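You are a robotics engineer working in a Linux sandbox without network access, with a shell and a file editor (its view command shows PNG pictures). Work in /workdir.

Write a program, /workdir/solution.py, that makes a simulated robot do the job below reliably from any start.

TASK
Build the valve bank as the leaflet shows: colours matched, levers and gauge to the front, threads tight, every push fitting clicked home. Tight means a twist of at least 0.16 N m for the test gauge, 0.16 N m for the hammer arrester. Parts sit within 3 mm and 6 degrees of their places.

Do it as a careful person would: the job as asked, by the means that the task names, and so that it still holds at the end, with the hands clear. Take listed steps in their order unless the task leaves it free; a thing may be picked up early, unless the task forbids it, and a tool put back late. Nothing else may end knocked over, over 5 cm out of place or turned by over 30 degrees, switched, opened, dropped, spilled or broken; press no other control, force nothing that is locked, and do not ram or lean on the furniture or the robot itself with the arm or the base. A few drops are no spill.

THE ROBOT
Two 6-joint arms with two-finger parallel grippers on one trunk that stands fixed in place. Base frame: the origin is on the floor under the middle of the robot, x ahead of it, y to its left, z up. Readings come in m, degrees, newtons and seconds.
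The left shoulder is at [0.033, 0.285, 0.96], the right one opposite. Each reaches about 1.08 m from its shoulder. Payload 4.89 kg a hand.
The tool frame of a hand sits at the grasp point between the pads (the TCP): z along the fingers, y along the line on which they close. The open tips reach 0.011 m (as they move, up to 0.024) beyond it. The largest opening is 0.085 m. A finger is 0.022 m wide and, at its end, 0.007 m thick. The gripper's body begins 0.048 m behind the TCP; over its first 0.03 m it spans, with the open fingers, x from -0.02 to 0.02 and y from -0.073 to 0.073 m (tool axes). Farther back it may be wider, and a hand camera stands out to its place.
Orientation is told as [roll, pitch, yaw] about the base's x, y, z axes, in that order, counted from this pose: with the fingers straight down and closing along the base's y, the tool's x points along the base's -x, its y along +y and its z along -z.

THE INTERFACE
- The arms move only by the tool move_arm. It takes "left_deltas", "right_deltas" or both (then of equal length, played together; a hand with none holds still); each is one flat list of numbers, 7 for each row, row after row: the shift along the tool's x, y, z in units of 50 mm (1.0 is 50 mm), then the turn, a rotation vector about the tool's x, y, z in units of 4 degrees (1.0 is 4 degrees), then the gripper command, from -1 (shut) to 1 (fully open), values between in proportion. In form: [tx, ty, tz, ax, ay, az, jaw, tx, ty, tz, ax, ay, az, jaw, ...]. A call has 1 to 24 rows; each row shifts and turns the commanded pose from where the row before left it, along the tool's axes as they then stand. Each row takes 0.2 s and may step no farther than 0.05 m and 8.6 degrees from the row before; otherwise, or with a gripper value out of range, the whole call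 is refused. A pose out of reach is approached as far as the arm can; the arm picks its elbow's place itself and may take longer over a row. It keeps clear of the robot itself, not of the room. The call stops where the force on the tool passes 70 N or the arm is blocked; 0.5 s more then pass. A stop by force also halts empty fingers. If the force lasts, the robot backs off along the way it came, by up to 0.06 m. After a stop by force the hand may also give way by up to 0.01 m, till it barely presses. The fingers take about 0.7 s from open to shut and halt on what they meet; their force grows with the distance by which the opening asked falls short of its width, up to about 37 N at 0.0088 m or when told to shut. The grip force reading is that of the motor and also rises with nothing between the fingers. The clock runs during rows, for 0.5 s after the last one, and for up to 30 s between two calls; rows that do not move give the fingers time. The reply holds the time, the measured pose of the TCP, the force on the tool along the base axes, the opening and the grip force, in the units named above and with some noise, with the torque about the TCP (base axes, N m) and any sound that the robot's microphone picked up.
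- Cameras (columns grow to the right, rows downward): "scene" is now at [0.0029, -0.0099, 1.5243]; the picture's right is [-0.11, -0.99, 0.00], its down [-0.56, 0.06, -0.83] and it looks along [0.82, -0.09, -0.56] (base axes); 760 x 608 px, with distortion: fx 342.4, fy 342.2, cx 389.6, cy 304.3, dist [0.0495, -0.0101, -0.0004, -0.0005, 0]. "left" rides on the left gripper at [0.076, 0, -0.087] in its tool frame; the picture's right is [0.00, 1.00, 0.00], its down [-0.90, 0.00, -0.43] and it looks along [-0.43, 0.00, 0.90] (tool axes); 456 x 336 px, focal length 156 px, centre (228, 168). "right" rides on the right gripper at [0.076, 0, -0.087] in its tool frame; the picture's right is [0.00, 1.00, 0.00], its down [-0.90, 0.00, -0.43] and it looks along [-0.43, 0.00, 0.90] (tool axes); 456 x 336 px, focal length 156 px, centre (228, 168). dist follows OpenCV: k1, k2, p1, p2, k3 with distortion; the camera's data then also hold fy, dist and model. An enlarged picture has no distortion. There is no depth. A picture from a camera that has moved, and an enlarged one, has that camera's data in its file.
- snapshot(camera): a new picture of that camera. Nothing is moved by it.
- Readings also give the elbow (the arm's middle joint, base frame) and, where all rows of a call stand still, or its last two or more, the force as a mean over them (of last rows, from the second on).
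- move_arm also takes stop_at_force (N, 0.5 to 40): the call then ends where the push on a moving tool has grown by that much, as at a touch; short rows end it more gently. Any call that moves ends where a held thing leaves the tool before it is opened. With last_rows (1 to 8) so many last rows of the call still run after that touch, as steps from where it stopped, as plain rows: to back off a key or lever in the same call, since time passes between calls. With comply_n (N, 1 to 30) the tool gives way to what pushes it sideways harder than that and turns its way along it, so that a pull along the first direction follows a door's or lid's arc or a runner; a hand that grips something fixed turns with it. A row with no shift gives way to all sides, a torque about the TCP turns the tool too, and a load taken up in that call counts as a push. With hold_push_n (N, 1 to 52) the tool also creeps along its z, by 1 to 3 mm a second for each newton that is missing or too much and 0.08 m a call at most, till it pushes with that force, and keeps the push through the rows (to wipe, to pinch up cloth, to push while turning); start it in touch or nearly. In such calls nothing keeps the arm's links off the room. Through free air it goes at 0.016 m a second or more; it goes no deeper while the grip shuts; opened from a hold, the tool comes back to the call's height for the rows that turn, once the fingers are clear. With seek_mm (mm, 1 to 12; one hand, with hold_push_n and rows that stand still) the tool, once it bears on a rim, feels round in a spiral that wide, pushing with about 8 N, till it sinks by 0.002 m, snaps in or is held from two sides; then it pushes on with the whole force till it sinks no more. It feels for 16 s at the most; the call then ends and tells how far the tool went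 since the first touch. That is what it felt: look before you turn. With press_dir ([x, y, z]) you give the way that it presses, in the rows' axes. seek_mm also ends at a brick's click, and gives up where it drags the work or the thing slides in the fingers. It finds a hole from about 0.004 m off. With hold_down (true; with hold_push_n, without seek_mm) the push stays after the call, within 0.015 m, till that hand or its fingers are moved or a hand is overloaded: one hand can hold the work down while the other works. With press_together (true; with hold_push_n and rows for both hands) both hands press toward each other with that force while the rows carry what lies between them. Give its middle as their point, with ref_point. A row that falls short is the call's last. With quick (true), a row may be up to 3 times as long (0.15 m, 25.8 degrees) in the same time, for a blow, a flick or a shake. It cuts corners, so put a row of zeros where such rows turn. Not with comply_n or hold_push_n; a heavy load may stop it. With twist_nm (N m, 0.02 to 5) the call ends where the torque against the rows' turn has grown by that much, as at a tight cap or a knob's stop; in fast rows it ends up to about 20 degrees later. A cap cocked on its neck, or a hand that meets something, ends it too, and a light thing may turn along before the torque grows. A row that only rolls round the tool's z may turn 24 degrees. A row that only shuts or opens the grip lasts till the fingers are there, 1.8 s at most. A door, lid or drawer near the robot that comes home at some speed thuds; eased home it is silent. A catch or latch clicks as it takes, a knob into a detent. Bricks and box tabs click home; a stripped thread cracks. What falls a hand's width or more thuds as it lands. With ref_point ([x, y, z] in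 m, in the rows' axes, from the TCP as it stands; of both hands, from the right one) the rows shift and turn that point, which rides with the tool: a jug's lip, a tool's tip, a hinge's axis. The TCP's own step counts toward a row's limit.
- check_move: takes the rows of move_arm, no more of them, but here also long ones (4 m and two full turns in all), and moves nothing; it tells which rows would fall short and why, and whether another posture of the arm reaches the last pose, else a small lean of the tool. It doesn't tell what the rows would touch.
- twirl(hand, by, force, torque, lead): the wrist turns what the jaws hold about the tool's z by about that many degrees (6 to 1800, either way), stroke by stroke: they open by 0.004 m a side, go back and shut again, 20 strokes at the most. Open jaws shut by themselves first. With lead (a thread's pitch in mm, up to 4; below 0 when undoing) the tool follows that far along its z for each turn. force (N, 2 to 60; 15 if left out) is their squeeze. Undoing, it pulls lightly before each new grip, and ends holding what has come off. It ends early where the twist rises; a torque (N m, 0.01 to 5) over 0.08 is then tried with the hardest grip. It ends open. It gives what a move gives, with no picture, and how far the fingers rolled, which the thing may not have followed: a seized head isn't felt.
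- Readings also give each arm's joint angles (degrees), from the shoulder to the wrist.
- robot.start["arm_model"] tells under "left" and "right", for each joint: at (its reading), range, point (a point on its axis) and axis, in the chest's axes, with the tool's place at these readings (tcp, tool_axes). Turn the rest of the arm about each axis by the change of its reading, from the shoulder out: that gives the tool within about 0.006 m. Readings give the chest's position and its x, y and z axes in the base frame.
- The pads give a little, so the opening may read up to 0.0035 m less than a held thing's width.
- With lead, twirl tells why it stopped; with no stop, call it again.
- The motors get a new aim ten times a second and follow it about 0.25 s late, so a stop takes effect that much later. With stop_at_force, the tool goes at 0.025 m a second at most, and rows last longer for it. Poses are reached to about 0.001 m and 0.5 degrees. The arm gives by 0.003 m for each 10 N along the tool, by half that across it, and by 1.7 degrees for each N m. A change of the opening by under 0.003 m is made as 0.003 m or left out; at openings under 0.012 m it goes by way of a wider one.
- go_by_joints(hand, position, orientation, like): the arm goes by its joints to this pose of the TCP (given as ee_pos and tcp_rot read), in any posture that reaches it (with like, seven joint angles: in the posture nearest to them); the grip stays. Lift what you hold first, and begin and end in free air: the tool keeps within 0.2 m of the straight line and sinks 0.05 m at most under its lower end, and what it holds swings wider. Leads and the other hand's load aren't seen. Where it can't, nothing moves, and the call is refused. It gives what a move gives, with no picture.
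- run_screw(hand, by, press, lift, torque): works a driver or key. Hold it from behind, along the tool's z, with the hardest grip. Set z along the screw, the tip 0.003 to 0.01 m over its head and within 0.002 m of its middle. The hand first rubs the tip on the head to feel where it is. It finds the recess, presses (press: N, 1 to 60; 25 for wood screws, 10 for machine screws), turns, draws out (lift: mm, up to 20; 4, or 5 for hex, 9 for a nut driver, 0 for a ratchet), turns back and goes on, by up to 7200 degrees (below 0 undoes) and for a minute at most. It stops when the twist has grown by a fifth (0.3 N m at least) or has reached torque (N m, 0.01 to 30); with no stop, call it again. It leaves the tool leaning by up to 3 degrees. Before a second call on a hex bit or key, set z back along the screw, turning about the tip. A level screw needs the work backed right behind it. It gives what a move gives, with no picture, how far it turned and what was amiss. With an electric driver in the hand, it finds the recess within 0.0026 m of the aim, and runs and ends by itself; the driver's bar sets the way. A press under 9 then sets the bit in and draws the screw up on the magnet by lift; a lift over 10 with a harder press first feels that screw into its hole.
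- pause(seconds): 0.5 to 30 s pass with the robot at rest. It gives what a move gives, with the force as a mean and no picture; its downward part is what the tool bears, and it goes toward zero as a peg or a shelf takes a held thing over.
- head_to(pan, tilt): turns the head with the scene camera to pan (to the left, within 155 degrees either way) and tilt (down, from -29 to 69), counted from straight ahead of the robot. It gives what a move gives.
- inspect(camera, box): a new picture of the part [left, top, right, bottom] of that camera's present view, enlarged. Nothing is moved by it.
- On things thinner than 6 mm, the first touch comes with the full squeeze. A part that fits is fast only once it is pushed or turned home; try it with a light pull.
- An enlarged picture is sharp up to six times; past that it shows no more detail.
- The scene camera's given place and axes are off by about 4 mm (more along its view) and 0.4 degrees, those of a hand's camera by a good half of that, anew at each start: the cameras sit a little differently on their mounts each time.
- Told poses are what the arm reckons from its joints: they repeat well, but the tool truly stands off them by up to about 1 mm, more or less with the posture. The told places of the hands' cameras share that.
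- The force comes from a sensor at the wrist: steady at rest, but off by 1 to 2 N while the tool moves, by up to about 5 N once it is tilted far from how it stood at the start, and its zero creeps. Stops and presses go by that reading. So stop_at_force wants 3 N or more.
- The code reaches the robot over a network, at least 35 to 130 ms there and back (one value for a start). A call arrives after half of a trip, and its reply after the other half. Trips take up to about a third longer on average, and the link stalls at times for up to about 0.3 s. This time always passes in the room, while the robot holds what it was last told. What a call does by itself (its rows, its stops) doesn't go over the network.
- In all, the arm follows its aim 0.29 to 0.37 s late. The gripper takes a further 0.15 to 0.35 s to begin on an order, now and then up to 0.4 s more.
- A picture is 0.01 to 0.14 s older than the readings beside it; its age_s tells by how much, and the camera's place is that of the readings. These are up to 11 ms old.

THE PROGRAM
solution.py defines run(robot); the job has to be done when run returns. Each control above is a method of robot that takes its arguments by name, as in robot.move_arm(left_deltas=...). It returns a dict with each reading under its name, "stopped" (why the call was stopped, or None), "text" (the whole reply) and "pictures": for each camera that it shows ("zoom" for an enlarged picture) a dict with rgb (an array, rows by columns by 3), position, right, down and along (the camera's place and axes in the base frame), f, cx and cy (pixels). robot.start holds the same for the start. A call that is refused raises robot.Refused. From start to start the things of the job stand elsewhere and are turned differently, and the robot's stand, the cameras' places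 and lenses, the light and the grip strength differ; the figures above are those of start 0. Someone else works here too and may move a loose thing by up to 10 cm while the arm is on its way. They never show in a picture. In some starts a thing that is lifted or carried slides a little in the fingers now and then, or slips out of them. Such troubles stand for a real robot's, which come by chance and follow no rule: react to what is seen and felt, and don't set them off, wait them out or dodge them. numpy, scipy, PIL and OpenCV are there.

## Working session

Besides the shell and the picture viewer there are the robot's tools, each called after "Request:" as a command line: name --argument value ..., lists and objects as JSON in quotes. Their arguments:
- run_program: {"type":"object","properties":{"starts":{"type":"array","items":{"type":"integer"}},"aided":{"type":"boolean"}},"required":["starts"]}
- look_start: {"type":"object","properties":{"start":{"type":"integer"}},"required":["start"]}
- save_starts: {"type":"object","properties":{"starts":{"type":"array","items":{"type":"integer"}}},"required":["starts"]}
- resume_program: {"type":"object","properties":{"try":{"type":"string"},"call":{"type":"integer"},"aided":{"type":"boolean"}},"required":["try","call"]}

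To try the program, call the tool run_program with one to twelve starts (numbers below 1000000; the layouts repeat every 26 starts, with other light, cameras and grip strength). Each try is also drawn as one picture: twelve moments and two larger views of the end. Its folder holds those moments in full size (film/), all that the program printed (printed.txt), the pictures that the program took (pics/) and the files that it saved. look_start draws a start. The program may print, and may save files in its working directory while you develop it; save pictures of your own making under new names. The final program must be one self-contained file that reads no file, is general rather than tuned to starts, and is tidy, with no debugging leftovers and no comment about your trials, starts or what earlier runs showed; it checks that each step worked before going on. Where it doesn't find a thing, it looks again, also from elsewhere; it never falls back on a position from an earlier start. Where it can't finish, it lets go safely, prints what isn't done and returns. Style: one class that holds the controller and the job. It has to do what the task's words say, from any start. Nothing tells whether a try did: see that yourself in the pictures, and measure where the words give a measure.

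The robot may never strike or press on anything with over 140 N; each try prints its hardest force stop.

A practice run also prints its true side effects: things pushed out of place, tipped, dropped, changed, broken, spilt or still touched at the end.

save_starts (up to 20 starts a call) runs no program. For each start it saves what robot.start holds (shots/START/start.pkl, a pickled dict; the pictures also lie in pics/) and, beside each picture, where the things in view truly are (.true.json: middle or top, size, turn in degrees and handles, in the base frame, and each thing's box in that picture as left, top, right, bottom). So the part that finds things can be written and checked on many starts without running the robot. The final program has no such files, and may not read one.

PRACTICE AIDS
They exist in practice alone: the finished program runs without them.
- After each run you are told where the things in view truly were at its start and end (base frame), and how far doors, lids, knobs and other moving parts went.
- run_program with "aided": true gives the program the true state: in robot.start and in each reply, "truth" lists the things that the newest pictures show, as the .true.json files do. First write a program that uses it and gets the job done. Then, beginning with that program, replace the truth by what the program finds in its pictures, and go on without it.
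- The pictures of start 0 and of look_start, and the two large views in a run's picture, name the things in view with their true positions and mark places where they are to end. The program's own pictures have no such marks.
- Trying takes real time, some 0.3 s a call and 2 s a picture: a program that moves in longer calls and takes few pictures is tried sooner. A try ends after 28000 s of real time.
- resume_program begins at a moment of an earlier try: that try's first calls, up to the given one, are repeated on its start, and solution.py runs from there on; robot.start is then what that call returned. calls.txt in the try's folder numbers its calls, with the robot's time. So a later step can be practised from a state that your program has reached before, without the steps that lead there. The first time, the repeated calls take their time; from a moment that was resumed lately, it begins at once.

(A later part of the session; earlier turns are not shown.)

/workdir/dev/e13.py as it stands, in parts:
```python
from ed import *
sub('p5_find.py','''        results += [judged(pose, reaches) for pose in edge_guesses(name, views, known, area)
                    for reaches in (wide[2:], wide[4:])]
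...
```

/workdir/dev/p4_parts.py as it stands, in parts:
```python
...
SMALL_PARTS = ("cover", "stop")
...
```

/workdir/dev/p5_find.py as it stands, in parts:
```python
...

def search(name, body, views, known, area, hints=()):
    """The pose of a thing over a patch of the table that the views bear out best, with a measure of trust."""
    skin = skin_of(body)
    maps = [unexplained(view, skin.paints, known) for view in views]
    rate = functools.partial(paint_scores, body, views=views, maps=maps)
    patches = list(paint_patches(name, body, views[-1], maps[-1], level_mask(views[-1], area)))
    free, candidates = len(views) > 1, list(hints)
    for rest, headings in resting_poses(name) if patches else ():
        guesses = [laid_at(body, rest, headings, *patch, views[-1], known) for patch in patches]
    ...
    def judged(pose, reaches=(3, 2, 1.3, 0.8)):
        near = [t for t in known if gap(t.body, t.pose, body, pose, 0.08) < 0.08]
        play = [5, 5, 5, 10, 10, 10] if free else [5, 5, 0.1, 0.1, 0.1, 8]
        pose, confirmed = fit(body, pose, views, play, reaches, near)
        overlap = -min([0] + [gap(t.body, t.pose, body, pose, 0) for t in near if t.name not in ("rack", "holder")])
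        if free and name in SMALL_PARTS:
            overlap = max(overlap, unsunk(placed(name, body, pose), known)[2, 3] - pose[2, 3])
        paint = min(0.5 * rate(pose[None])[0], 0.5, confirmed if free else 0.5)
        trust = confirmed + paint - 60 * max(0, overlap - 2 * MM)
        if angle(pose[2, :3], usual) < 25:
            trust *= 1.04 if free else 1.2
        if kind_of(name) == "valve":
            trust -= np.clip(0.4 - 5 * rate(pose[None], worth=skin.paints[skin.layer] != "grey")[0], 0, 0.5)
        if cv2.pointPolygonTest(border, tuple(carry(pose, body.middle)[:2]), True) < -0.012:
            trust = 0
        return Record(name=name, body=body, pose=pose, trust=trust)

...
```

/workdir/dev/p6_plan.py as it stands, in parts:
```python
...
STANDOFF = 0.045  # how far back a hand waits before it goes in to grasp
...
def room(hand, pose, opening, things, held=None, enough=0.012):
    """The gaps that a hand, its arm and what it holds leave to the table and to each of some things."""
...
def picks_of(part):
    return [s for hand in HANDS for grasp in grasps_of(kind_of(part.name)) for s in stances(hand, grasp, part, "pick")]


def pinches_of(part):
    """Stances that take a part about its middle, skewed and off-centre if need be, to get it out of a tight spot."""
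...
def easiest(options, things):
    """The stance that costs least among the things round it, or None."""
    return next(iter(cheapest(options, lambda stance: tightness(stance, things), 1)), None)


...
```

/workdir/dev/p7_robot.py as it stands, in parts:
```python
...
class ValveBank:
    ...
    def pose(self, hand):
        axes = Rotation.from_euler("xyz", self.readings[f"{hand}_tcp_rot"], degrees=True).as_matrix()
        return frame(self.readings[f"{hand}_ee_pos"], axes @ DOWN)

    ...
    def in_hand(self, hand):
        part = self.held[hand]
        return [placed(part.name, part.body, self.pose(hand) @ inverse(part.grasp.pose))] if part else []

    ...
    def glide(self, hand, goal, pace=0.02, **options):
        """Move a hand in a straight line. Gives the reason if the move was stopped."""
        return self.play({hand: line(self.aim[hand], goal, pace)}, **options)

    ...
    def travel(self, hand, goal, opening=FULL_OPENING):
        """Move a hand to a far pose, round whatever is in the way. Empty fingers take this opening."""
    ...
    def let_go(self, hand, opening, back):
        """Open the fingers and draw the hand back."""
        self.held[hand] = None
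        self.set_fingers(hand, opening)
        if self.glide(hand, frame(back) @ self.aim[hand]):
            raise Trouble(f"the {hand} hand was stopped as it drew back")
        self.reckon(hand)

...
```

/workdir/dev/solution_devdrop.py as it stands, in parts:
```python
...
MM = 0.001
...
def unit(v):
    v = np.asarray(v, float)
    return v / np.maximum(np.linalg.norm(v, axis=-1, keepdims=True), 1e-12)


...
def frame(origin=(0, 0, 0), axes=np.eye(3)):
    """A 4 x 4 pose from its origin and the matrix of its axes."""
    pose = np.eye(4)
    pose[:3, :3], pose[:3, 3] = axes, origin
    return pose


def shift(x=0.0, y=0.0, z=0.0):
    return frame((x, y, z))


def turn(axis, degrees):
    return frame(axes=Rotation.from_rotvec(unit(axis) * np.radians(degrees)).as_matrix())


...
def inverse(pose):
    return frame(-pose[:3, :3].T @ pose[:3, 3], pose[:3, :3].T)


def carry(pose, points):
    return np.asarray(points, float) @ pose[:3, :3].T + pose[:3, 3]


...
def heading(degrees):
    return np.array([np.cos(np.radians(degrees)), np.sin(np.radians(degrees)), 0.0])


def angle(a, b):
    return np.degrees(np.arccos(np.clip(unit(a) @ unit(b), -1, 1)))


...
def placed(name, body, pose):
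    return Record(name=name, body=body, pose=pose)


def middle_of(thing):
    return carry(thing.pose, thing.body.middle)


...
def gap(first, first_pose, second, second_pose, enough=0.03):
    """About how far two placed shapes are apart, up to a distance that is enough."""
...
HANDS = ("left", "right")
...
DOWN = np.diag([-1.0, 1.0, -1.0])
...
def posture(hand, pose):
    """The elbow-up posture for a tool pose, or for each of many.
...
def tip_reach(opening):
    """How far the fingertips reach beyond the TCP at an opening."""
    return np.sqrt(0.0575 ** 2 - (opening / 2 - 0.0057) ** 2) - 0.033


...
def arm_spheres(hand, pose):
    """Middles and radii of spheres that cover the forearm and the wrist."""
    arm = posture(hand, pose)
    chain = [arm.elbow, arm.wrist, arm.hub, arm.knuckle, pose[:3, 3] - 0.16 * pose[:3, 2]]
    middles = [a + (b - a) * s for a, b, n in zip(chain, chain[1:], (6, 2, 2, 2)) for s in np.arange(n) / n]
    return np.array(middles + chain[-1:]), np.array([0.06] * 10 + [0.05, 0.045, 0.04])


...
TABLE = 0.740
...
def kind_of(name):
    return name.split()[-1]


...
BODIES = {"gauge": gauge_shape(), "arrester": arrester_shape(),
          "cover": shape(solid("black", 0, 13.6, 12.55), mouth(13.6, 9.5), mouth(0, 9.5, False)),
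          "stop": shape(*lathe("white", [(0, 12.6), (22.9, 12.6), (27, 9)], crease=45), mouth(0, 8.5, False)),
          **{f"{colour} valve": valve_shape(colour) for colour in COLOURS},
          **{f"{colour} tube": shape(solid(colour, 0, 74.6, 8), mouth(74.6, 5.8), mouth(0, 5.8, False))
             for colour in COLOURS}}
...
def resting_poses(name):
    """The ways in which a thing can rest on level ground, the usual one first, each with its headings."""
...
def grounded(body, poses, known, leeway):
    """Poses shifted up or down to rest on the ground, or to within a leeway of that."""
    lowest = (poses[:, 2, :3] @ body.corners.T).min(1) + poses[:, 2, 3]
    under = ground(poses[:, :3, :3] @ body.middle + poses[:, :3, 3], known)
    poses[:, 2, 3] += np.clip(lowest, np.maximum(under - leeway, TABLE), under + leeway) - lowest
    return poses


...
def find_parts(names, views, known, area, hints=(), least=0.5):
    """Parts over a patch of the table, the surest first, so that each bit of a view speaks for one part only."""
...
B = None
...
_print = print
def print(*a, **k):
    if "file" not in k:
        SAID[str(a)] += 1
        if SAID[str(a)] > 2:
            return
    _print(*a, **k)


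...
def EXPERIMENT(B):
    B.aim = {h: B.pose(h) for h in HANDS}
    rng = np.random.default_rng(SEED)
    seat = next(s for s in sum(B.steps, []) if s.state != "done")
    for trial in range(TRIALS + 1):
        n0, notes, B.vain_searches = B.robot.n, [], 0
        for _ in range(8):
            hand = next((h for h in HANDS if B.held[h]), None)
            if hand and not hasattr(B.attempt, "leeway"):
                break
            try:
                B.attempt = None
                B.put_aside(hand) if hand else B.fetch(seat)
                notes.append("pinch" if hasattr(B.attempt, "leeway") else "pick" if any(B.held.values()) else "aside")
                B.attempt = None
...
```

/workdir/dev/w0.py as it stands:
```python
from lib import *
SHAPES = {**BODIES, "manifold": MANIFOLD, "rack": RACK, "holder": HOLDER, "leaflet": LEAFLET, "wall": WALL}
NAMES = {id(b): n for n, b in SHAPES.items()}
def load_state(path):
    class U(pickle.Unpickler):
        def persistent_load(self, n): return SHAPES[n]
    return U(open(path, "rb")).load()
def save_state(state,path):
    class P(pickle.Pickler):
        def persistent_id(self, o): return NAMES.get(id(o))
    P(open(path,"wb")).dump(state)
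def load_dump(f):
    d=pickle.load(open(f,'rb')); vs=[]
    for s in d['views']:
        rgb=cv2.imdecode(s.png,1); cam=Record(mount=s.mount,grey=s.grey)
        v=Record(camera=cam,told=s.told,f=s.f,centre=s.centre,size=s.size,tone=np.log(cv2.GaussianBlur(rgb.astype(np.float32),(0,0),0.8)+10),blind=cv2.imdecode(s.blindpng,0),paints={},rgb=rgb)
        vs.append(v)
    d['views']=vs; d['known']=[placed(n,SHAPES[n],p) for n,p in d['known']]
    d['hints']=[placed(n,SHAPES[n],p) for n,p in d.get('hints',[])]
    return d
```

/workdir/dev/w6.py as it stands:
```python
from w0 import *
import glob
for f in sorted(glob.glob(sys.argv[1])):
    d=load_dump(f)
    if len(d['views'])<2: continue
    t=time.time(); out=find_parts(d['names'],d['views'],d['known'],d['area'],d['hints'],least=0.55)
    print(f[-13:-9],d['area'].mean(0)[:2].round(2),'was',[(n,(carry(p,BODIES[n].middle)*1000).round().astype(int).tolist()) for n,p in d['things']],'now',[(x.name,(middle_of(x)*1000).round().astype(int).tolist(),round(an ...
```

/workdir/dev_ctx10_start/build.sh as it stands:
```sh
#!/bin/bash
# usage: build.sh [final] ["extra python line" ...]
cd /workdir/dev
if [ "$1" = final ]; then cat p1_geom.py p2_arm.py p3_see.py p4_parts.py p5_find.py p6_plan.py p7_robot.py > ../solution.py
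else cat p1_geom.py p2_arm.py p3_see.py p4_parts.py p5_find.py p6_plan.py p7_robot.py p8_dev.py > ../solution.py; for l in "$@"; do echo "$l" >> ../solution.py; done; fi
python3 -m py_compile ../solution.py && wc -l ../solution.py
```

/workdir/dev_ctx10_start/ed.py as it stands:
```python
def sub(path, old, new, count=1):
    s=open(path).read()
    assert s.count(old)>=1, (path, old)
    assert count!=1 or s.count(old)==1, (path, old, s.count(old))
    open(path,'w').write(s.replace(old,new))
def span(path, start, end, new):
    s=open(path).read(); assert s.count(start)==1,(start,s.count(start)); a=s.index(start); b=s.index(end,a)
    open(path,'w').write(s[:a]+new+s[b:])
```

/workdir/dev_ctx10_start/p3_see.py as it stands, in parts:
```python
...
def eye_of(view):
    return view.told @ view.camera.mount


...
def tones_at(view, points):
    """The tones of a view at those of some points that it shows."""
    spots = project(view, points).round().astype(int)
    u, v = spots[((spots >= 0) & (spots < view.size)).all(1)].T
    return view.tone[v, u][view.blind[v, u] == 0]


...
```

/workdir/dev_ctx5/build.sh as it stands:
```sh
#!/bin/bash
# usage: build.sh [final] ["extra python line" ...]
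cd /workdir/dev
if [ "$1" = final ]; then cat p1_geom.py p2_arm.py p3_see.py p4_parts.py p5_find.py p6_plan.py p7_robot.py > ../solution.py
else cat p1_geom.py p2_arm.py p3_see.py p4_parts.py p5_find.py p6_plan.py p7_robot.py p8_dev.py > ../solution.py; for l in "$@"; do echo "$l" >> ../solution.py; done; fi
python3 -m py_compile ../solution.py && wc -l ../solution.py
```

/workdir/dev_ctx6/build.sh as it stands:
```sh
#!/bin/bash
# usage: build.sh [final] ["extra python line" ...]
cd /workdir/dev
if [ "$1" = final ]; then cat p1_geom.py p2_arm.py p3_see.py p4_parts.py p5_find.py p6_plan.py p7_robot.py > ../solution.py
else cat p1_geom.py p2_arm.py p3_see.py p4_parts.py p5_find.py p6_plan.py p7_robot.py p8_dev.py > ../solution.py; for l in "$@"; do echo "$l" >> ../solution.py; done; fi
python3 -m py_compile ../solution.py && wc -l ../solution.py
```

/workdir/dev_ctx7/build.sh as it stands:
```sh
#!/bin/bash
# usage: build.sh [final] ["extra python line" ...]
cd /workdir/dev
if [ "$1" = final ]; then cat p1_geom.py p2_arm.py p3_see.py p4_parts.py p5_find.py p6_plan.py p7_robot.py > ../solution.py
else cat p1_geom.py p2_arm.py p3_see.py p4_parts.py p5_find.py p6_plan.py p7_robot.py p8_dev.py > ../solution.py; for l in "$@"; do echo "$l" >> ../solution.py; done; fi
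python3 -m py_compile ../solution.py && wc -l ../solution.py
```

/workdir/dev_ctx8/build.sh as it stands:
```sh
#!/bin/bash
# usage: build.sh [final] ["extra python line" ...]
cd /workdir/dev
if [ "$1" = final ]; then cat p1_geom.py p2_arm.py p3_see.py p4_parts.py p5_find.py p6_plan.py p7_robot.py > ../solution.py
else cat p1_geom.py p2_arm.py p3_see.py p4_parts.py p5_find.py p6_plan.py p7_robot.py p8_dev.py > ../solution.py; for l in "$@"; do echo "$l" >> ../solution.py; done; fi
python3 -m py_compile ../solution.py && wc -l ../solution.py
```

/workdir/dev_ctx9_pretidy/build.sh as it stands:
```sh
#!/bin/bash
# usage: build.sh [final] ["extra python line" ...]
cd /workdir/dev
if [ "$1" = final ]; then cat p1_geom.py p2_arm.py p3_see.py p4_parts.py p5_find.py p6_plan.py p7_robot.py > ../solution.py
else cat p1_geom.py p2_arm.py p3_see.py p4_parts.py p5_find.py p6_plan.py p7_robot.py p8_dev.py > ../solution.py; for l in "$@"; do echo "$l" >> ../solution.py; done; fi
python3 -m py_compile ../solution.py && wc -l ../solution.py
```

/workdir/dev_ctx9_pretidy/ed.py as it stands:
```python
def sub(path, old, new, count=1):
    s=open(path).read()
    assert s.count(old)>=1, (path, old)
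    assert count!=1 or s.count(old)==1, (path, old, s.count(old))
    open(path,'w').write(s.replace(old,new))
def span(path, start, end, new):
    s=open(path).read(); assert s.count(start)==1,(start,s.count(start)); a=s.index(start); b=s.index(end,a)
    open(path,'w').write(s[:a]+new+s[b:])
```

View /workdir/pics/m.png

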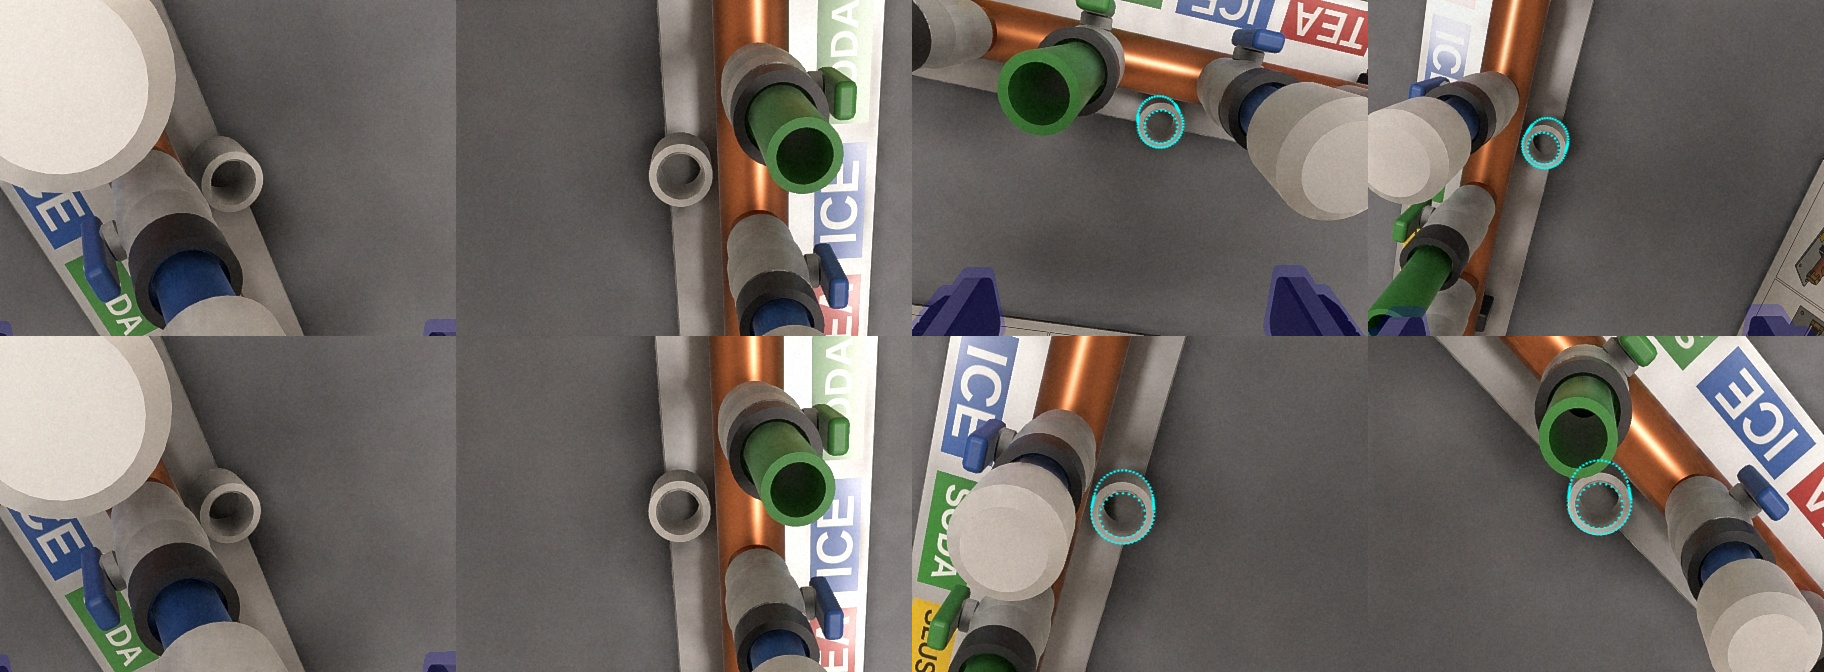

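```bash
cd /workdir/dev; grep -n "def tones_at" -A12 p3_see.py; cat > /tmp/e.py <<'E'
from ed import *
sub('p5_find.py','''def search(name, body, views, known, area, hints=()):''','''def right_way_round(pose, view):
    """How well the end of a stop that faces a view looks as it should, from -1 to 1: its mouth is dark within."""
    facing = unit(carry(inverse(pose), eye_of(view)[:3, 3]))[2]
    spokes = np.array([heading(a) for a in range(0, 360, 30)])
    rim, middle = (tones_at(view, carry(pose, (radius * spokes + height * (facing > 0) * Z) * MM))
                   for radius, height in ((10.7, 25), (5, 27)))
    return -facing * np.clip((np.median(rim) - np.median(middle)) / 0.25, -1, 1) if len(rim) and len(middle) else 0


def search(name, body, views, known, area, hints=()):''')
sub('p5_find.py','''        if kind_of(name) == "valve":
            trust -=''','''        if name == "stop" and free:
            trust += 0.15 * np.mean([right_way_round(pose, view) for view in views])
        if kind_of(name) == "valve":
            trust -=''')
E
./py /tmp/e.py; ./py w6.py '/workdir/runs/044_start184/dbg/0[789][0-9][0-9]_find.pkl' | cut -c1-200 > /tmp/a.txt & ./py w6.py '/workdir/runs/042_start184/dbg/*_find.pkl' | grep -v "was \[\] now \[\]" | cut -c1-200 > /tmp/b.txt; wait; cat /tmp/a.txt /tmp/b.txt
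```

```text
43:def tones_at(view, points):
44-    """The tones of a view at those of some points that it shows."""
45-    spots = project(view, points).round().astype(int)
46-    u, v = spots[((spots >= 0) & (spots < view.size)).all(1)].T
47-    return view.tone[v, u][view.blind[v, u] == 0]
48-
49-
50-def on_level(view, pixel, height):
51-    """Where the ray through a pixel meets a level plane."""
52-    eye = eye_of(view)
53-    ray = eye[:3, :3] @ [*((pixel - view.centre) / view.f), 1]
54-    return eye[:3, 3] + ray * (np.asarray(height)[..., None] - eye[2, 3]) / min(ray[2], -0.05)
55-
0702 [0.84 0.08] was [] now [('stop', [847, 87, 756], 90, 0.66)] 4
0706 [0.88 0.09] was [('stop', [847, 87, 756])] now [('stop', [847, 85, 756], 94, 0.59)] 5
0711 [0.85 0.09] was [('stop', [847, 87, 756])] now [('stop', [847, 87, 756], 90, 0.89)] 3
0726 [0.68 0.09] was [('stop', [680, 89, 753])] now [('stop', [680, 89, 753], 90, 0.99)] 0
0750 [ 0.88 -0.08] was [] now [] 4
0755 [0.88 0.09] was [] now [] 4
0760 [ 0.72 -0.08] was [] now [] 4
0765 [0.72 0.09] was [] now [] 3
0770 [ 1.04 -0.08] was [('stop', [991, 1, 753])] now [('stop', [991, 1, 753], 90, 1.18)] 3
0775 [0.99 0.  ] was [('stop', [992, 0, 752])] now [('stop', [992, 0, 752], 90, 1.24)] 0
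0792 [ 0.68 -0.09] was [('stop', [683, -102, 753])] now [('stop', [683, -102, 753], 94, 1.1)] 1
0814 [ 0.88 -0.02] was [('stop', [870, -18, 752])] now [('stop', [870, -18, 752], 90, 1.12)] 1
0818 [ 0.87 -0.02] was [('stop', [870, -18, 753])] now [('stop', [870, -18, 753], 90, 1.11)] 1
0833 [ 0.68 -0.09] was [('stop', [680, -90, 753])] now [('stop', [680, -90, 753], 90, 1.33)] 1
0855 [0.92 0.1 ] was [('stop', [911, 92, 756])] now [('stop', [911, 92, 756], 131, 1.0)] 3
0859 [0.91 0.09] was [('stop', [911, 92, 756])] now [('stop', [911, 92, 756], 131, 1.02)] 1
0885 [0.85 0.1 ] was [] now [('stop', [849, 97, 757], 180, 0.88)] 3
0889 [0.88 0.09] was [('stop', [849, 97, 760])] now [('stop', [849, 97, 757], 180, 0.88)] 4
0894 [0.85 0.1 ] was [] now [('stop', [849, 97, 757], 180, 0.86)] 3
0905 [0.85 0.1 ] was [('stop', [849, 97, 760])] now [('stop', [849, 97, 757], 180, 0.9)] 3
0910 [0.85 0.1 ] was [] now [('stop', [849, 97, 757], 180, 0.85)] 3
0921 [0.85 0.1 ] was [('stop', [849, 97, 759])] now [('stop', [849, 97, 757], 180, 0.92)] 3
0926 [0.85 0.1 ] was [] now [('stop', [849, 97, 757], 180, 0.85)] 3
0937 [0.85 0.1 ] was [('stop', [849, 97, 760])] now [('stop', [849, 97, 757], 180, 0.91)] 3
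0942 [0.85 0.1 ] was [] now [('stop', [849, 97, 757], 180, 0.86)] 3
0954 [0.85 0.1 ] was [] now [('stop', [849, 97, 757], 180, 0.84)] 3
0958 [0.88 0.09] was [('stop', [849, 97, 760])] now [('stop', [849, 97, 757], 180, 0.86)] 5
0963 [0.85 0.1 ] was [] now [('stop', [849, 97, 757], 180, 0.87)] 3
0974 [0.85 0.1 ] was [('stop', [849, 97, 760])] now [('stop', [849, 97, 757], 180, 0.92)] 3
0979 [0.85 0.1 ] was [] now [('stop', [849, 97, 757], 180, 0.86)] 3
0991 [0.85 0.1 ] was [] now [('stop', [849, 97, 757], 180, 0.85)] 3
0995 [0.88 0.09] was [('stop', [849, 97, 760])] now [('stop', [849, 97, 757], 180, 0.86)] 5
0707 [ 0.88 -0.08] was [('stop', [793, -104, 757])] now [] 5
0722 [0.84 0.08] was [] now [('stop', [847, 87, 756], 90, 0.8)] 3
0838 [0.85 0.09] was [] now [('stop', [847, 87, 756], 90, 0.88)] 3
0842 [0.88 0.09] was [] now [('stop', [847, 86, 757], 94, 0.81)] 4
0851 [ 0.88 -0.08] was [('stop', [792, -104, 757])] now [] 4
0867 [0.85 0.09] was [('stop', [847, 87, 756])] now [('stop', [847, 87, 756], 90, 0.91)] 3
0872 [0.85 0.09] was [('stop', [847, 87, 756])] now [('stop', [847, 87, 756], 90, 0.91)] 3
0893 [0.91 0.16] was [('stop', [906, 162, 754])] now [('stop', [906, 162, 754], 180, 0.98)] 3
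0897 [0.91 0.16] was [('stop', [905, 162, 754])] now [('stop', [905, 162, 754], 180, 0.94)] 1
```

```bash
cd /workdir/dev; cat > /tmp/e.py <<'E'
from ed import *
span('p5_find.py','def right_way_round(pose, view):','def search(name','''def right_way_round(pose, view):
    """How well the end of a stop that faces a view looks as it should, from -1 to 1: its mouth is dark within."""
    facing = unit(carry(inverse(pose), eye_of(view)[:3, 3]))[2]
    spokes = np.array([heading(a) for a in range(0, 360, 30)])
    rim, middle = (tones_at(view, carry(pose, (radius * spokes + height * (facing > 0) * Z) * MM))
                   for radius, height in ((10.7, 25), (5, 27)))
    if abs(facing) < 0.75 or not len(rim) * len(middle):
        return 0
    return -facing * np.clip((np.median(rim) - np.median(middle)) / 0.25, -1, 1)


''')
E
./py /tmp/e.py; ls /workdir/runs/ | grep -E "^03[3-9]" | tr '\n' ' '; ls /workdir/runs/036_start170/dbg/*_find.pkl | wc -l
./py w6.py '/workdir/runs/044_start184/dbg/0[78][018][0-9]_find.pkl' | cut -c1-200 > /tmp/a.txt & ./py w6.py '/workdir/runs/042_start184/dbg/*_find.pkl' | grep -v "was \[\] now \[\]" | cut -c1-200 > /tmp/b.txt; wait; cat /tmp/a.txt /tmp/b.txt
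```

```text
033_start125 034_start128 035_start156 035_start157 035_start158 035_start159 035_start160 035_start162 035_start163 035_start164 035_start165 035_start166 035_start167 035_start168 036_start162 036_start169 036_start170 036_start171 036_start172 036_start173 036_start174 036_start175 036_start176 036_start177 036_start178 036_start179 037_start179 038_start179 039_start179 27
0702 [0.84 0.08] was [] now [('stop', [847, 87, 756], 90, 0.67)] 3
0706 [0.88 0.09] was [('stop', [847, 87, 756])] now [('stop', [847, 87, 756], 89, 0.98)] 4
0711 [0.85 0.09] was [('stop', [847, 87, 756])] now [('stop', [847, 87, 756], 90, 0.89)] 3
0814 [ 0.88 -0.02] was [('stop', [870, -18, 752])] now [('stop', [870, -18, 752], 90, 1.16)] 1
0818 [ 0.87 -0.02] was [('stop', [870, -18, 753])] now [('stop', [870, -18, 753], 90, 1.14)] 1
0885 [0.85 0.1 ] was [] now [('stop', [849, 97, 757], 180, 0.88)] 3
0889 [0.88 0.09] was [('stop', [849, 97, 760])] now [('stop', [849, 97, 757], 180, 0.88)] 4
0707 [ 0.88 -0.08] was [('stop', [793, -104, 757])] now [] 4
0722 [0.84 0.08] was [] now [('stop', [847, 87, 756], 90, 0.81)] 3
0838 [0.85 0.09] was [] now [('stop', [847, 87, 756], 90, 0.9)] 3
0842 [0.88 0.09] was [] now [('stop', [847, 86, 757], 94, 0.82)] 5
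0851 [ 0.88 -0.08] was [('stop', [792, -104, 757])] now [] 4
0867 [0.85 0.09] was [('stop', [847, 87, 756])] now [('stop', [847, 87, 756], 90, 0.91)] 3
0872 [0.85 0.09] was [('stop', [847, 87, 756])] now [('stop', [847, 87, 756], 90, 0.89)] 3
0893 [0.91 0.16] was [('stop', [906, 162, 754])] now [('stop', [906, 162, 754], 180, 0.98)] 3
0897 [0.91 0.16] was [('stop', [905, 162, 754])] now [('stop', [905, 162, 754], 180, 0.94)] 1
```

```bash
cd /workdir/dev; cat > w11.py <<'E'
from w0 import *
import glob
n=0; lows=[]
for f in sorted(sum([glob.glob(a) for a in sys.argv[1:]],[])):
    d=load_dump(f)
    if not set(d['names'])&set(SMALL_PARTS): continue
    close=len(d['views'])>1
    out=find_parts(d['names'],d['views'],d['known'],d['area'],d['hints'],least=0.75 if close else 0.5)
    was=[placed(k,BODIES[k],p) for k,p in d['things']]
    n+=1
    def same(a,b): return a.name==b.name and np.linalg.norm(middle_of(a)-middle_of(b))<(0.002 if close else 0.008) and (abs(a.pose[:3,2]@b.pose[:3,2]) if kind_of(a.name) in ('cover','tube') else a.pose[:3,2]@b.pose[:3,2])>0.95
    lost=[a for a in was if not any(same(a,b) for b in out)]; new=[b for b in out if not any(same(a,b) for a in was)]
    lows+=[(x.name,round(float(x.trust),2)) for x in out if close and x.name in SMALL_PARTS]
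    sh=lambda L:[(x.name,(middle_of(x)*1000).round().astype(int).tolist(),round(angle(x.pose[:3,2],Z)),round(float(getattr(x,'trust',0)),2)) for x in L]
    if lost or new: print(f[-25:-9],len(d['views']),'lost',sh(lost),'new',sh(new),flush=True)
print(n,sorted(lows,key=lambda x:x[1])[:8])
E
R=/workdir/runs; (timeout 570 ./py w11.py "$R/036_start17[0-4]/dbg/*_find.pkl" > /tmp/a.txt & timeout 570 ./py w11.py "$R/036_start17[5-9]/dbg/*_find.pkl" > /tmp/b.txt; wait); cut -c1-260 /tmp/a.txt /tmp/b.txt
```

```text
49 [('stop', 1.02), ('stop', 1.06), ('stop', 1.09), ('stop', 1.09), ('stop', 1.11), ('stop', 1.15), ('stop', 1.17), ('stop', 1.18)]
67 [('stop', 1.08), ('stop', 1.1), ('stop', 1.16), ('stop', 1.17), ('stop', 1.19), ('stop', 1.2), ('stop', 1.21), ('stop', 1.21)]
```

```bash
cd /workdir/dev; sed -i 's/for _ in range(8):/for _ in range(6):/' xdrop.txt; ./build.sh "$(cat xdrop.txt)" 'RESUME="/workdir/data/st184/0692.pkl"' 'SEED,TRIALS,XS,HIGH=2,12,(0.026,0.045),0.0'
```

```text
2459 ../solution.py
```

Request:
resume_program --try "040_start184" --call 692

```text
start 184: the program ran to its end; ended at 1615 s after 143 calls; force stops 0; side effects: none; picture: runs/045_start184/film.png
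truly, at the start (base frame, m): collet cover middle [0.705, -0.173, 0.747], turned -89.0 degrees; collet cover middle [0.772, -0.394, 0.747], turned -29.0 degrees; collet cover middle [0.75, -0.261, 0.747], turned -43.0 degrees; collet cover middle [0.748, -0.189, 0.747], turned -172.0 degrees; red handled valve middle [0.888, 0.421, 0.782], turned -82.0 degrees; red line tube middle [0.809, 0.511, 0.791], turned -82.0 degrees; end stop middle [0.924, -0.135, 0.753], turned -125.0 degrees; blue handled valve middle [0.749, 0.401, 0.782], turned -82.0 degrees; blue line tube middle [0.948, 0.531, 0.791], turned -82.0 degrees; end stop middle [0.964, -0.187, 0.753], turned 28.0 degrees; green handled valve middle [0.957, 0.432, 0.782], turned -82.0 degrees; green line tube middle [0.74, 0.501, 0.791], turned -82.0 degrees; end stop middle [0.942, 0.041, 0.753], turned -100.0 degrees; yellow handled valve middle [0.818, 0.411, 0.782], turned -82.0 degrees; yellow line tube middle [0.878, 0.521, 0.791], turned -82.0 degrees; end stop middle [0.708, -0.452, 0.753], turned -36.0 degrees
truly, at the end (base frame, m): collet cover middle [0.821, 0.0, 0.857], turned -66.0 degrees; collet cover middle [0.82, 0.18, 0.857], turned 45.0 degrees; collet cover middle [0.82, 0.06, 0.857], turned 3.0 degrees; collet cover middle [0.82, 0.12, 0.857], turned -179.0 degrees; red handled valve middle [0.815, 0.18, 0.822], turned -90.0 degrees; red line tube middle [0.82, 0.18, 0.87], turned -119.0 degrees; end stop middle [0.82, 0.12, 0.903], turned -98.0 degrees; blue handled valve middle [0.815, 0.12, 0.822], turned -90.0 degrees; blue line tube middle [0.82, 0.12, 0.87], turned -106.0 degrees; end stop middle [0.82, 0.18, 0.903], turned 54.0 degrees; green handled valve middle [0.815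, 0.06, 0.822], turned -90.0 degrees; green line tube middle [0.82, 0.06, 0.87], turned -113.0 degrees; end stop middle [1.007, 0.084, 0.752], turned 157.0 degrees; yellow handled valve middle [0.815, 0.0, 0.822], turned -90.0 degrees; yellow line tube middle [0.82, 0.0, 0.87], turned -120.0 degrees; end stop middle [0.82, 0.0, 0.903], turned 109.0 degrees
0 692 ['[28, -3, 16] z[-0.3, 1.0, 0.0]'] ['pinch', 'pick']
drop at 0.030 -0.116 0.050 -> 1 738 ['[78, -170, 13] z[0.2, 1.0, 0.0]'] ['pick']
drop at 0.033 -0.081 0.065 -> 2 766 ['[82, -96, 14] z[-0.0, -0.0, 1.0]'] ['pick']
drop at 0.036 0.102 0.035 -> FAILED 798 ["the stop can't be picked up", "the stop can't be picked up", "the stop can't be picked up", "the stop can't be picked up", "the stop can't be picked up", "the stop can't be picked up"]
```

```bash
cd /workdir/dev; cat > w12.py <<'E'
from w0 import *
import time
st=load_state(sys.argv[1]); name=sys.argv[2]; rng=np.random.default_rng(int(sys.argv[3]))
site=st['site']; body=BODIES[name]
seats=[s for step in st['steps'] for s in step]
things=st['fixtures']+(seats[:-1] if name=='stop' else seats[:-5])
print(site[:3,3],[(t.name,middle_of(t).round(2).tolist()) for t in st['fixtures']])
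ys=np.arange(-0.3,0.31,0.06)
for x in np.arange(0.1,0.33,0.03):
    row=''
    for y in ys:
        rest,hs=resting_poses(name)[-1]; h=rng.uniform(0,360)
        pose=grounded(body,np.array([frame(carry(site,(x,y,0)))@turn(Z,h)@frame(-carry(rest,body.middle))@rest]),things,0)[0]
        part=placed(name,body,pose)
        if min(gap(t.body,t.pose,body,pose) for t in things)<-0.3*MM: row+=' #'; continue
        P=picks_of(part); s=easiest(P,things); c='o'
        if s is None:
            Q=pinches_of(part); s=easiest(Q,things); c='p'
            if s is None: c='x' if any(q.cost<np.inf for q in Q+P) else 'R'
        row+=' '+c
    print(round(x*1000),row,flush=True)
E
(timeout 570 ./py w12.py /workdir/data/st184/0692.pkl stop 0 > /tmp/a.txt & timeout 570 ./py w12.py /workdir/data/st184/0692.pkl cover 1 > /tmp/b.txt; wait); cat /tmp/a.txt /tmp/b.txt
```

```text
[0.8197 0.0903 0.74  ] [('manifold', [0.81, 0.09, 0.78]), ('wall', [0.67, -0.74, 1.19]), ('rack', [0.85, 0.46, 0.75]), ('holder', [0.85, -0.25, 0.75]), ('leaflet', [1.12, 0.12, 0.87])]
100  o o o o o o o o o o o
130  o o o o o o o o o o o
160  o o o o p o o o o o #
190  o o o p p R o p p # #
220  o o # # # # # # # # o
250  p p R R R R R R R R o
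280  p p R R R R R R R R p
310  R R R R R R R R R R R
[0.8197 0.0903 0.74  ] [('manifold', [0.81, 0.09, 0.78]), ('wall', [0.67, -0.74, 1.19]), ('rack', [0.85, 0.46, 0.75]), ('holder', [0.85, -0.25, 0.75]), ('leaflet', [1.12, 0.12, 0.87])]
100  o o o o o o o o o o o
130  o o o o o o o o o o o
160  o o o p p o o o o o #
190  o o o p p R o o p p #
220  o o # # # # # # # # o
250  o p R R R R R R R R o
280  p p R R R R R R R R p
310  R R R R R R R R R R R
```

```bash
cd /workdir/dev; cat > w13.py <<'E'
from w0 import *
import time
st=load_state('/workdir/data/st184/0692.pkl'); name='stop'
site=st['site']; body=BODIES[name]
seats=[s for step in st['steps'] for s in step]
things=st['fixtures']+seats[:-1]
names=['table']+[t.name for t in things]
spot=np.array([1.007,0.084,0.752])
out=[]
for hand in HANDS:
    for lean in range(10,76,5):
        for way in range(0,360,10):
            for roll in range(0,360,20):
                tool=frame(spot)@turn(heading(way),lean)@turn(Z,roll)@frame(axes=DOWN)@shift(z=2*MM-tip_reach(0.028))
                sl=posture(hand,tool).slack
                if sl<3: continue
                m,r=arm_spheres(hand,tool)
                if (m[:,2]-r).min()<TABLE: continue
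                g=room(hand,tool,0.035,things) if roll%60==0 else None
                if g is not None: out.append((round(g.min()*1000,1),hand,lean,way,roll,round(sl),names[g.argmin()]))
out.sort(reverse=True)
for o in out[:25]: print(o)
E
time ./py w13.py
```

```text
(np.float64(-4.5), 'left', 40, 200, 300, 15, 'stop')
(np.float64(-4.5), 'left', 40, 200, 120, 15, 'stop')
(np.float64(-5.7), 'left', 40, 200, 240, 15, 'table')
(np.float64(-5.7), 'left', 40, 200, 60, 15, 'table')
(np.float64(-6.3), 'left', 40, 200, 0, 15, 'table')
(np.float64(-7.3), 'left', 35, 200, 300, 8, 'stop')
(np.float64(-7.3), 'left', 35, 200, 240, 8, 'stop')
(np.float64(-7.3), 'left', 35, 200, 120, 8, 'stop')
(np.float64(-7.3), 'left', 35, 200, 60, 8, 'stop')
(np.float64(-7.3), 'left', 35, 200, 0, 8, 'stop')
(np.float64(-9.0), 'left', 20, 240, 300, 6, 'stop')
(np.float64(-9.0), 'left', 20, 240, 240, 6, 'stop')
(np.float64(-9.0), 'left', 20, 240, 180, 3, 'stop')
(np.float64(-9.0), 'left', 20, 240, 120, 6, 'stop')
(np.float64(-9.0), 'left', 20, 240, 60, 6, 'stop')
(np.float64(-9.0), 'left', 20, 240, 0, 6, 'stop')
(np.float64(-10.5), 'left', 20, 250, 300, 7, 'stop')
(np.float64(-10.5), 'left', 20, 250, 240, 7, 'stop')
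(np.float64(-10.5), 'left', 20, 250, 180, 4, 'stop')
(np.float64(-10.5), 'left', 20, 250, 120, 7, 'stop')
(np.float64(-10.5), 'left', 20, 250, 60, 7, 'stop')
(np.float64(-10.5), 'left', 20, 250, 0, 7, 'stop')
(np.float64(-10.8), 'left', 20, 260, 300, 6, 'stop')
(np.float64(-10.8), 'left', 20, 260, 240, 6, 'stop')
(np.float64(-10.8), 'left', 20, 260, 180, 4, 'stop')
real	0m2.997s
user	0m2.963s
sys	0m0.032s
```

```bash
cd /workdir/dev; cat > w14.py <<'E'
from w0 import *
for r,c in (('170',743),('172',637),('178',776)):
    st=load_state(f'/workdir/runs/036_start{r}/st/{c:04d}.pkl')
    print(r,st['site'][:3,3].round(3),[s.name for step in st['steps'] for s in step if s.state!='done'],{h:p and p.name for h,p in st['held'].items()})
E
./py w14.py; ./build.sh "$(cat xdrop.txt)" 'RESUME="/workdir/data/st184/0692.pkl"' 'SEED,TRIALS,XS,HIGH=5,10,(0.026,0.04),0.0'
```

```text
170 [ 0.82 -0.11  0.74] ['stop'] {'left': None, 'right': None}
172 [ 0.819 -0.01   0.74 ] ['stop'] {'left': None, 'right': None}
178 [0.82 0.09 0.74] ['stop'] {'left': None, 'right': None}
2459 ../solution.py
```

Request:
resume_program --try "040_start184" --call 692

```text
start 184: the program ran to its end; ended at 2207 s after 373 calls; force stops 0; side effects: none; picture: runs/046_start184/film.png
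truly, at the start (base frame, m): collet cover middle [0.705, -0.173, 0.747], turned -89.0 degrees; collet cover middle [0.772, -0.394, 0.747], turned -29.0 degrees; collet cover middle [0.75, -0.261, 0.747], turned -43.0 degrees; collet cover middle [0.748, -0.189, 0.747], turned -172.0 degrees; red handled valve middle [0.888, 0.421, 0.782], turned -82.0 degrees; red line tube middle [0.809, 0.511, 0.791], turned -82.0 degrees; end stop middle [0.924, -0.135, 0.753], turned -125.0 degrees; blue handled valve middle [0.749, 0.401, 0.782], turned -82.0 degrees; blue line tube middle [0.948, 0.531, 0.791], turned -82.0 degrees; end stop middle [0.964, -0.187, 0.753], turned 28.0 degrees; green handled valve middle [0.957, 0.432, 0.782], turned -82.0 degrees; green line tube middle [0.74, 0.501, 0.791], turned -82.0 degrees; end stop middle [0.942, 0.041, 0.753], turned -100.0 degrees; yellow handled valve middle [0.818, 0.411, 0.782], turned -82.0 degrees; yellow line tube middle [0.878, 0.521, 0.791], turned -82.0 degrees; end stop middle [0.708, -0.452, 0.753], turned -36.0 degrees
truly, at the end (base frame, m): collet cover middle [0.821, 0.0, 0.857], turned -66.0 degrees; collet cover middle [0.82, 0.18, 0.857], turned 45.0 degrees; collet cover middle [0.82, 0.06, 0.857], turned 3.0 degrees; collet cover middle [0.82, 0.12, 0.857], turned -179.0 degrees; red handled valve middle [0.815, 0.18, 0.822], turned -90.0 degrees; red line tube middle [0.82, 0.18, 0.87], turned -119.0 degrees; end stop middle [0.82, 0.12, 0.903], turned -98.0 degrees; blue handled valve middle [0.815, 0.12, 0.822], turned -90.0 degrees; blue line tube middle [0.82, 0.12, 0.87], turned -106.0 degrees; end stop middle [0.82, 0.18, 0.903], turned 54.0 degrees; green handled valve middle [0.815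, 0.06, 0.822], turned -90.0 degrees; green line tube middle [0.82, 0.06, 0.87], turned -113.0 degrees; end stop middle [0.884, 0.092, 0.753], turned 9.0 degrees; yellow handled valve middle [0.815, 0.0, 0.822], turned -90.0 degrees; yellow line tube middle [0.82, 0.0, 0.87], turned -120.0 degrees; end stop middle [0.82, 0.0, 0.903], turned 109.0 degrees
0 692 ['[27, -3, 16] z[-0.3, 1.0, 0.0]'] ['pinch', 'pick']
drop at 0.030 -0.116 0.050 -> 1 738 ['[190, -134, 14] z[-0.0, -0.0, 1.0]'] ['pick']
drop at 0.032 -0.118 0.050 -> 2 785 ['[129, -69, 13] z[1.0, -0.1, 0.0]'] ['pinch', 'pick']
drop at 0.038 -0.028 0.065 -> 3 830 ['[68, -11, 13] z[0.5, 0.9, 0.0]'] ['pinch', 'pick']
drop at 0.035 -0.114 0.050 -> 4 877 ['[59, -161, 13] z[-1.0, 0.0, -0.0]'] ['pinch', 'pick']
drop at 0.036 -0.130 0.035 -> 5 916 ['[52, -139, 12] z[-1.0, 0.1, -0.0]'] ['pinch', 'pick']
drop at 0.036 -0.013 0.065 -> 6 955 ['[29, 105, 16] z[-1.0, -0.2, 0.0]'] ['pinch', 'pick']
drop at 0.033 0.002 0.065 -> 7 995 ['[140, 24, 13] z[0.0, 0.0, -1.0]'] ['pinch', 'pick']
drop at 0.038 -0.034 0.035 -> 8 1038 ['[65, -46, 13] z[-0.9, 0.5, 0.0]'] ['pick']
GAVE UP the stop slipped out of the fingers
calls 1065 clock 2207.3 real 1223
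```

```bash
cd /workdir/dev; cut -c1-200 /workdir/runs/046_start184/log.txt | grep -v register | tail -14; grep -c . /workdir/runs/046_start184/calls.txt; tail -5 /workdir/runs/046_start184/calls.txt | cut -c1-260; grep '!!' /workdir/runs/046_start184/log.txt | cut -c1-170
```

```text
[1038 2122.5]    find_missing stop
[1046 2136.7]      found (0s of 1) [stop@[885, 42, 754]t0 tr0.79]
[1046 2136.7]      examine [0.885, 0.042, 0.754]
[1050 2147.3]        found (3s of 1) [stop@[884, 44, 752]t90 tr1.23]
[1050 2147.3]    examine [0.884, 0.044, 0.752]
[1055 2165.9]      found (1s of 1) [stop@[884, 44, 753]t90 tr1.18]
[1055 2165.9]    plan (2s) [<left w27 c5.2>, <right w25 c15.5>]
[1055 2165.9]    pick <left w27 c1.6 lean16 roll74 op45> stop@[884, 44, 753]t90 tr1.18
[1058 2182.8]      pre 0.99 d[-0.29 -0.34  0.01] r[ 0.02  0.01 -0.12]
[1059 2184.0]      settled 1 d[-0.59  0.14 -0.38] r[-0.13  0.06  0.08]
[1061 2187.7]      shut 0.0269
[1061 2187.7]      took d[-0.13  0.67  0.06] r[0.09 0.06 0.15] w 0.0269 g 43.1 F [-0.95 -0.08  0.55]
[1062 2189.4]  DROP 0.03159195366210329 0.11347493607892081 0.05
[1064 2202.0]  !! stopped in row 14 (left hand): the held thing left the tool; the commanded pose is now the measured one | heard thud
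1065
1061 2187.7 s move_arm
1062 2189.4 s move_arm
1063 2202.0 s move_arm
1064 2205.2 s move_arm
1065 2207.3 s pause
[ 720 1333.9]        !! stopped in row 3 (left hand): the force on the tool changed by as much as was asked; the commanded pose now li | heard None
[ 810 1561.8]        !! stopped in row 3 (left hand): the force on the tool changed by as much as was asked; the commanded pose now li | heard None
[ 858 1682.1]        !! stopped in row 3 (left hand): the force on the tool changed by as much as was asked; the commanded pose now li | heard None
[ 900 1773.0]        !! stopped in row 3 (right hand): the force on the tool changed by as much as was asked; the commanded pose now l | heard None
[ 939 1860.9]        !! stopped in row 3 (right hand): the force on the tool changed by as much as was asked; the commanded pose now l | heard None
[ 978 1956.2]        !! stopped in row 3 (left hand): the force on the tool changed by as much as was asked; the commanded pose now li | heard None
[1020 2053.7]        !! stopped in row 3 (left hand): the force on the tool changed by as much as was asked; the commanded pose now li | heard None
[1064 2202.0]  !! stopped in row 14 (left hand): the held thing left the tool; the commanded pose is now the measured one | heard thud
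```

View /workdir/runs/046_start184/film.png

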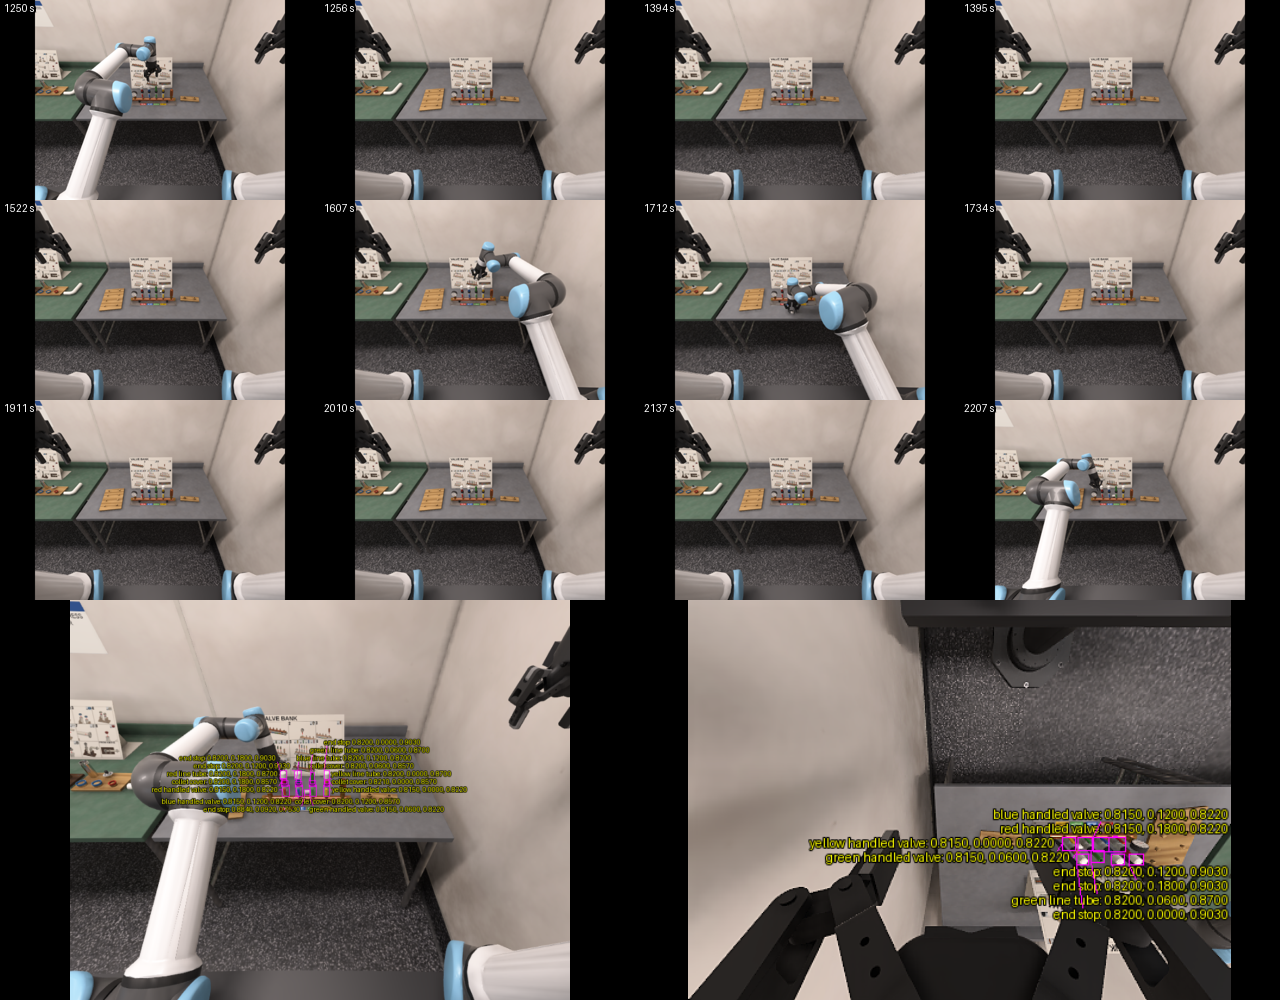

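```bash
cd /workdir/dev; cat > w14.py <<'E'
from w0 import *
import glob
for r in ('170','172','175'):
  for f in sorted(glob.glob(f'/workdir/runs/036_start{r}/st/*.pkl')):
    st=load_state(f)
    todo=[s for step in st['steps'] for s in step if s.state!='done']
    if len(todo)==5 and todo[0].state=='empty' and not any(st['held'].values()): print(r,f[-8:],st['site'][:3,3].round(3),[(t.name,(carry(inverse(st['site']),middle_of(t))*1000).round().tolist()) for t in st['loose']])
E
./py w14.py
```

```text
170 0640.pkl [ 0.82 -0.11  0.74] [('stop', [88.0, -180.0, 14.0]), ('stop', [108.0, -493.0, 14.0]), ('stop', [-24.0, -314.0, 13.0]), ('stop', [232.0, -234.0, 14.0]), ('cover', [-86.0, -399.0, 7.0])]
172 0534.pkl [ 0.819 -0.01   0.74 ] [('cover', [-134.0, -423.0, 6.0]), ('stop', [-103.0, -367.0, 13.0]), ('stop', [215.0, -470.0, 13.0]), ('stop', [277.0, -316.0, 13.0]), ('stop', [-133.0, -118.0, 14.0])]
175 0503.pkl [ 0.82  -0.011  0.74 ] [('cover', [184.0, -214.0, 7.0]), ('stop', [-85.0, -345.0, 13.0]), ('stop', [-26.0, -378.0, 13.0]), ('stop', [-75.0, -75.0, 13.0]), ('stop', [-161.0, -150.0, 14.0])]
```

```bash
cd /workdir/dev; python3 - <<'E'
s=open('xdrop.txt').read()
s=s.replace('''        B.travel(hand, st.tool @ shift(z=-STANDOFF))
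        B.glide(hand, st.tool)
        B.last_seen[part.name] = middle_of(B.in_hand(hand)[0])
        B.let_go(hand, st.opening, STANDOFF * st.back)
''','''        try:
            B.travel(hand, st.tool @ shift(z=-STANDOFF))
            B.glide(hand, st.tool)
            B.last_seen[part.name] = middle_of(B.in_hand(hand)[0])
            B.let_go(hand, st.opening, STANDOFF * st.back)
        except Trouble as t:
            _print("(", t, ")", end=" ")
''')
open('xdrop.txt','w').write(s)
E
./build.sh "$(cat xdrop.txt)" 'RESUME="/workdir/runs/036_start172/st/0534.pkl"' 'SEED,TRIALS,XS,HIGH=7,10,(0.024,0.04),0.3'
```

```text
2462 ../solution.py
```

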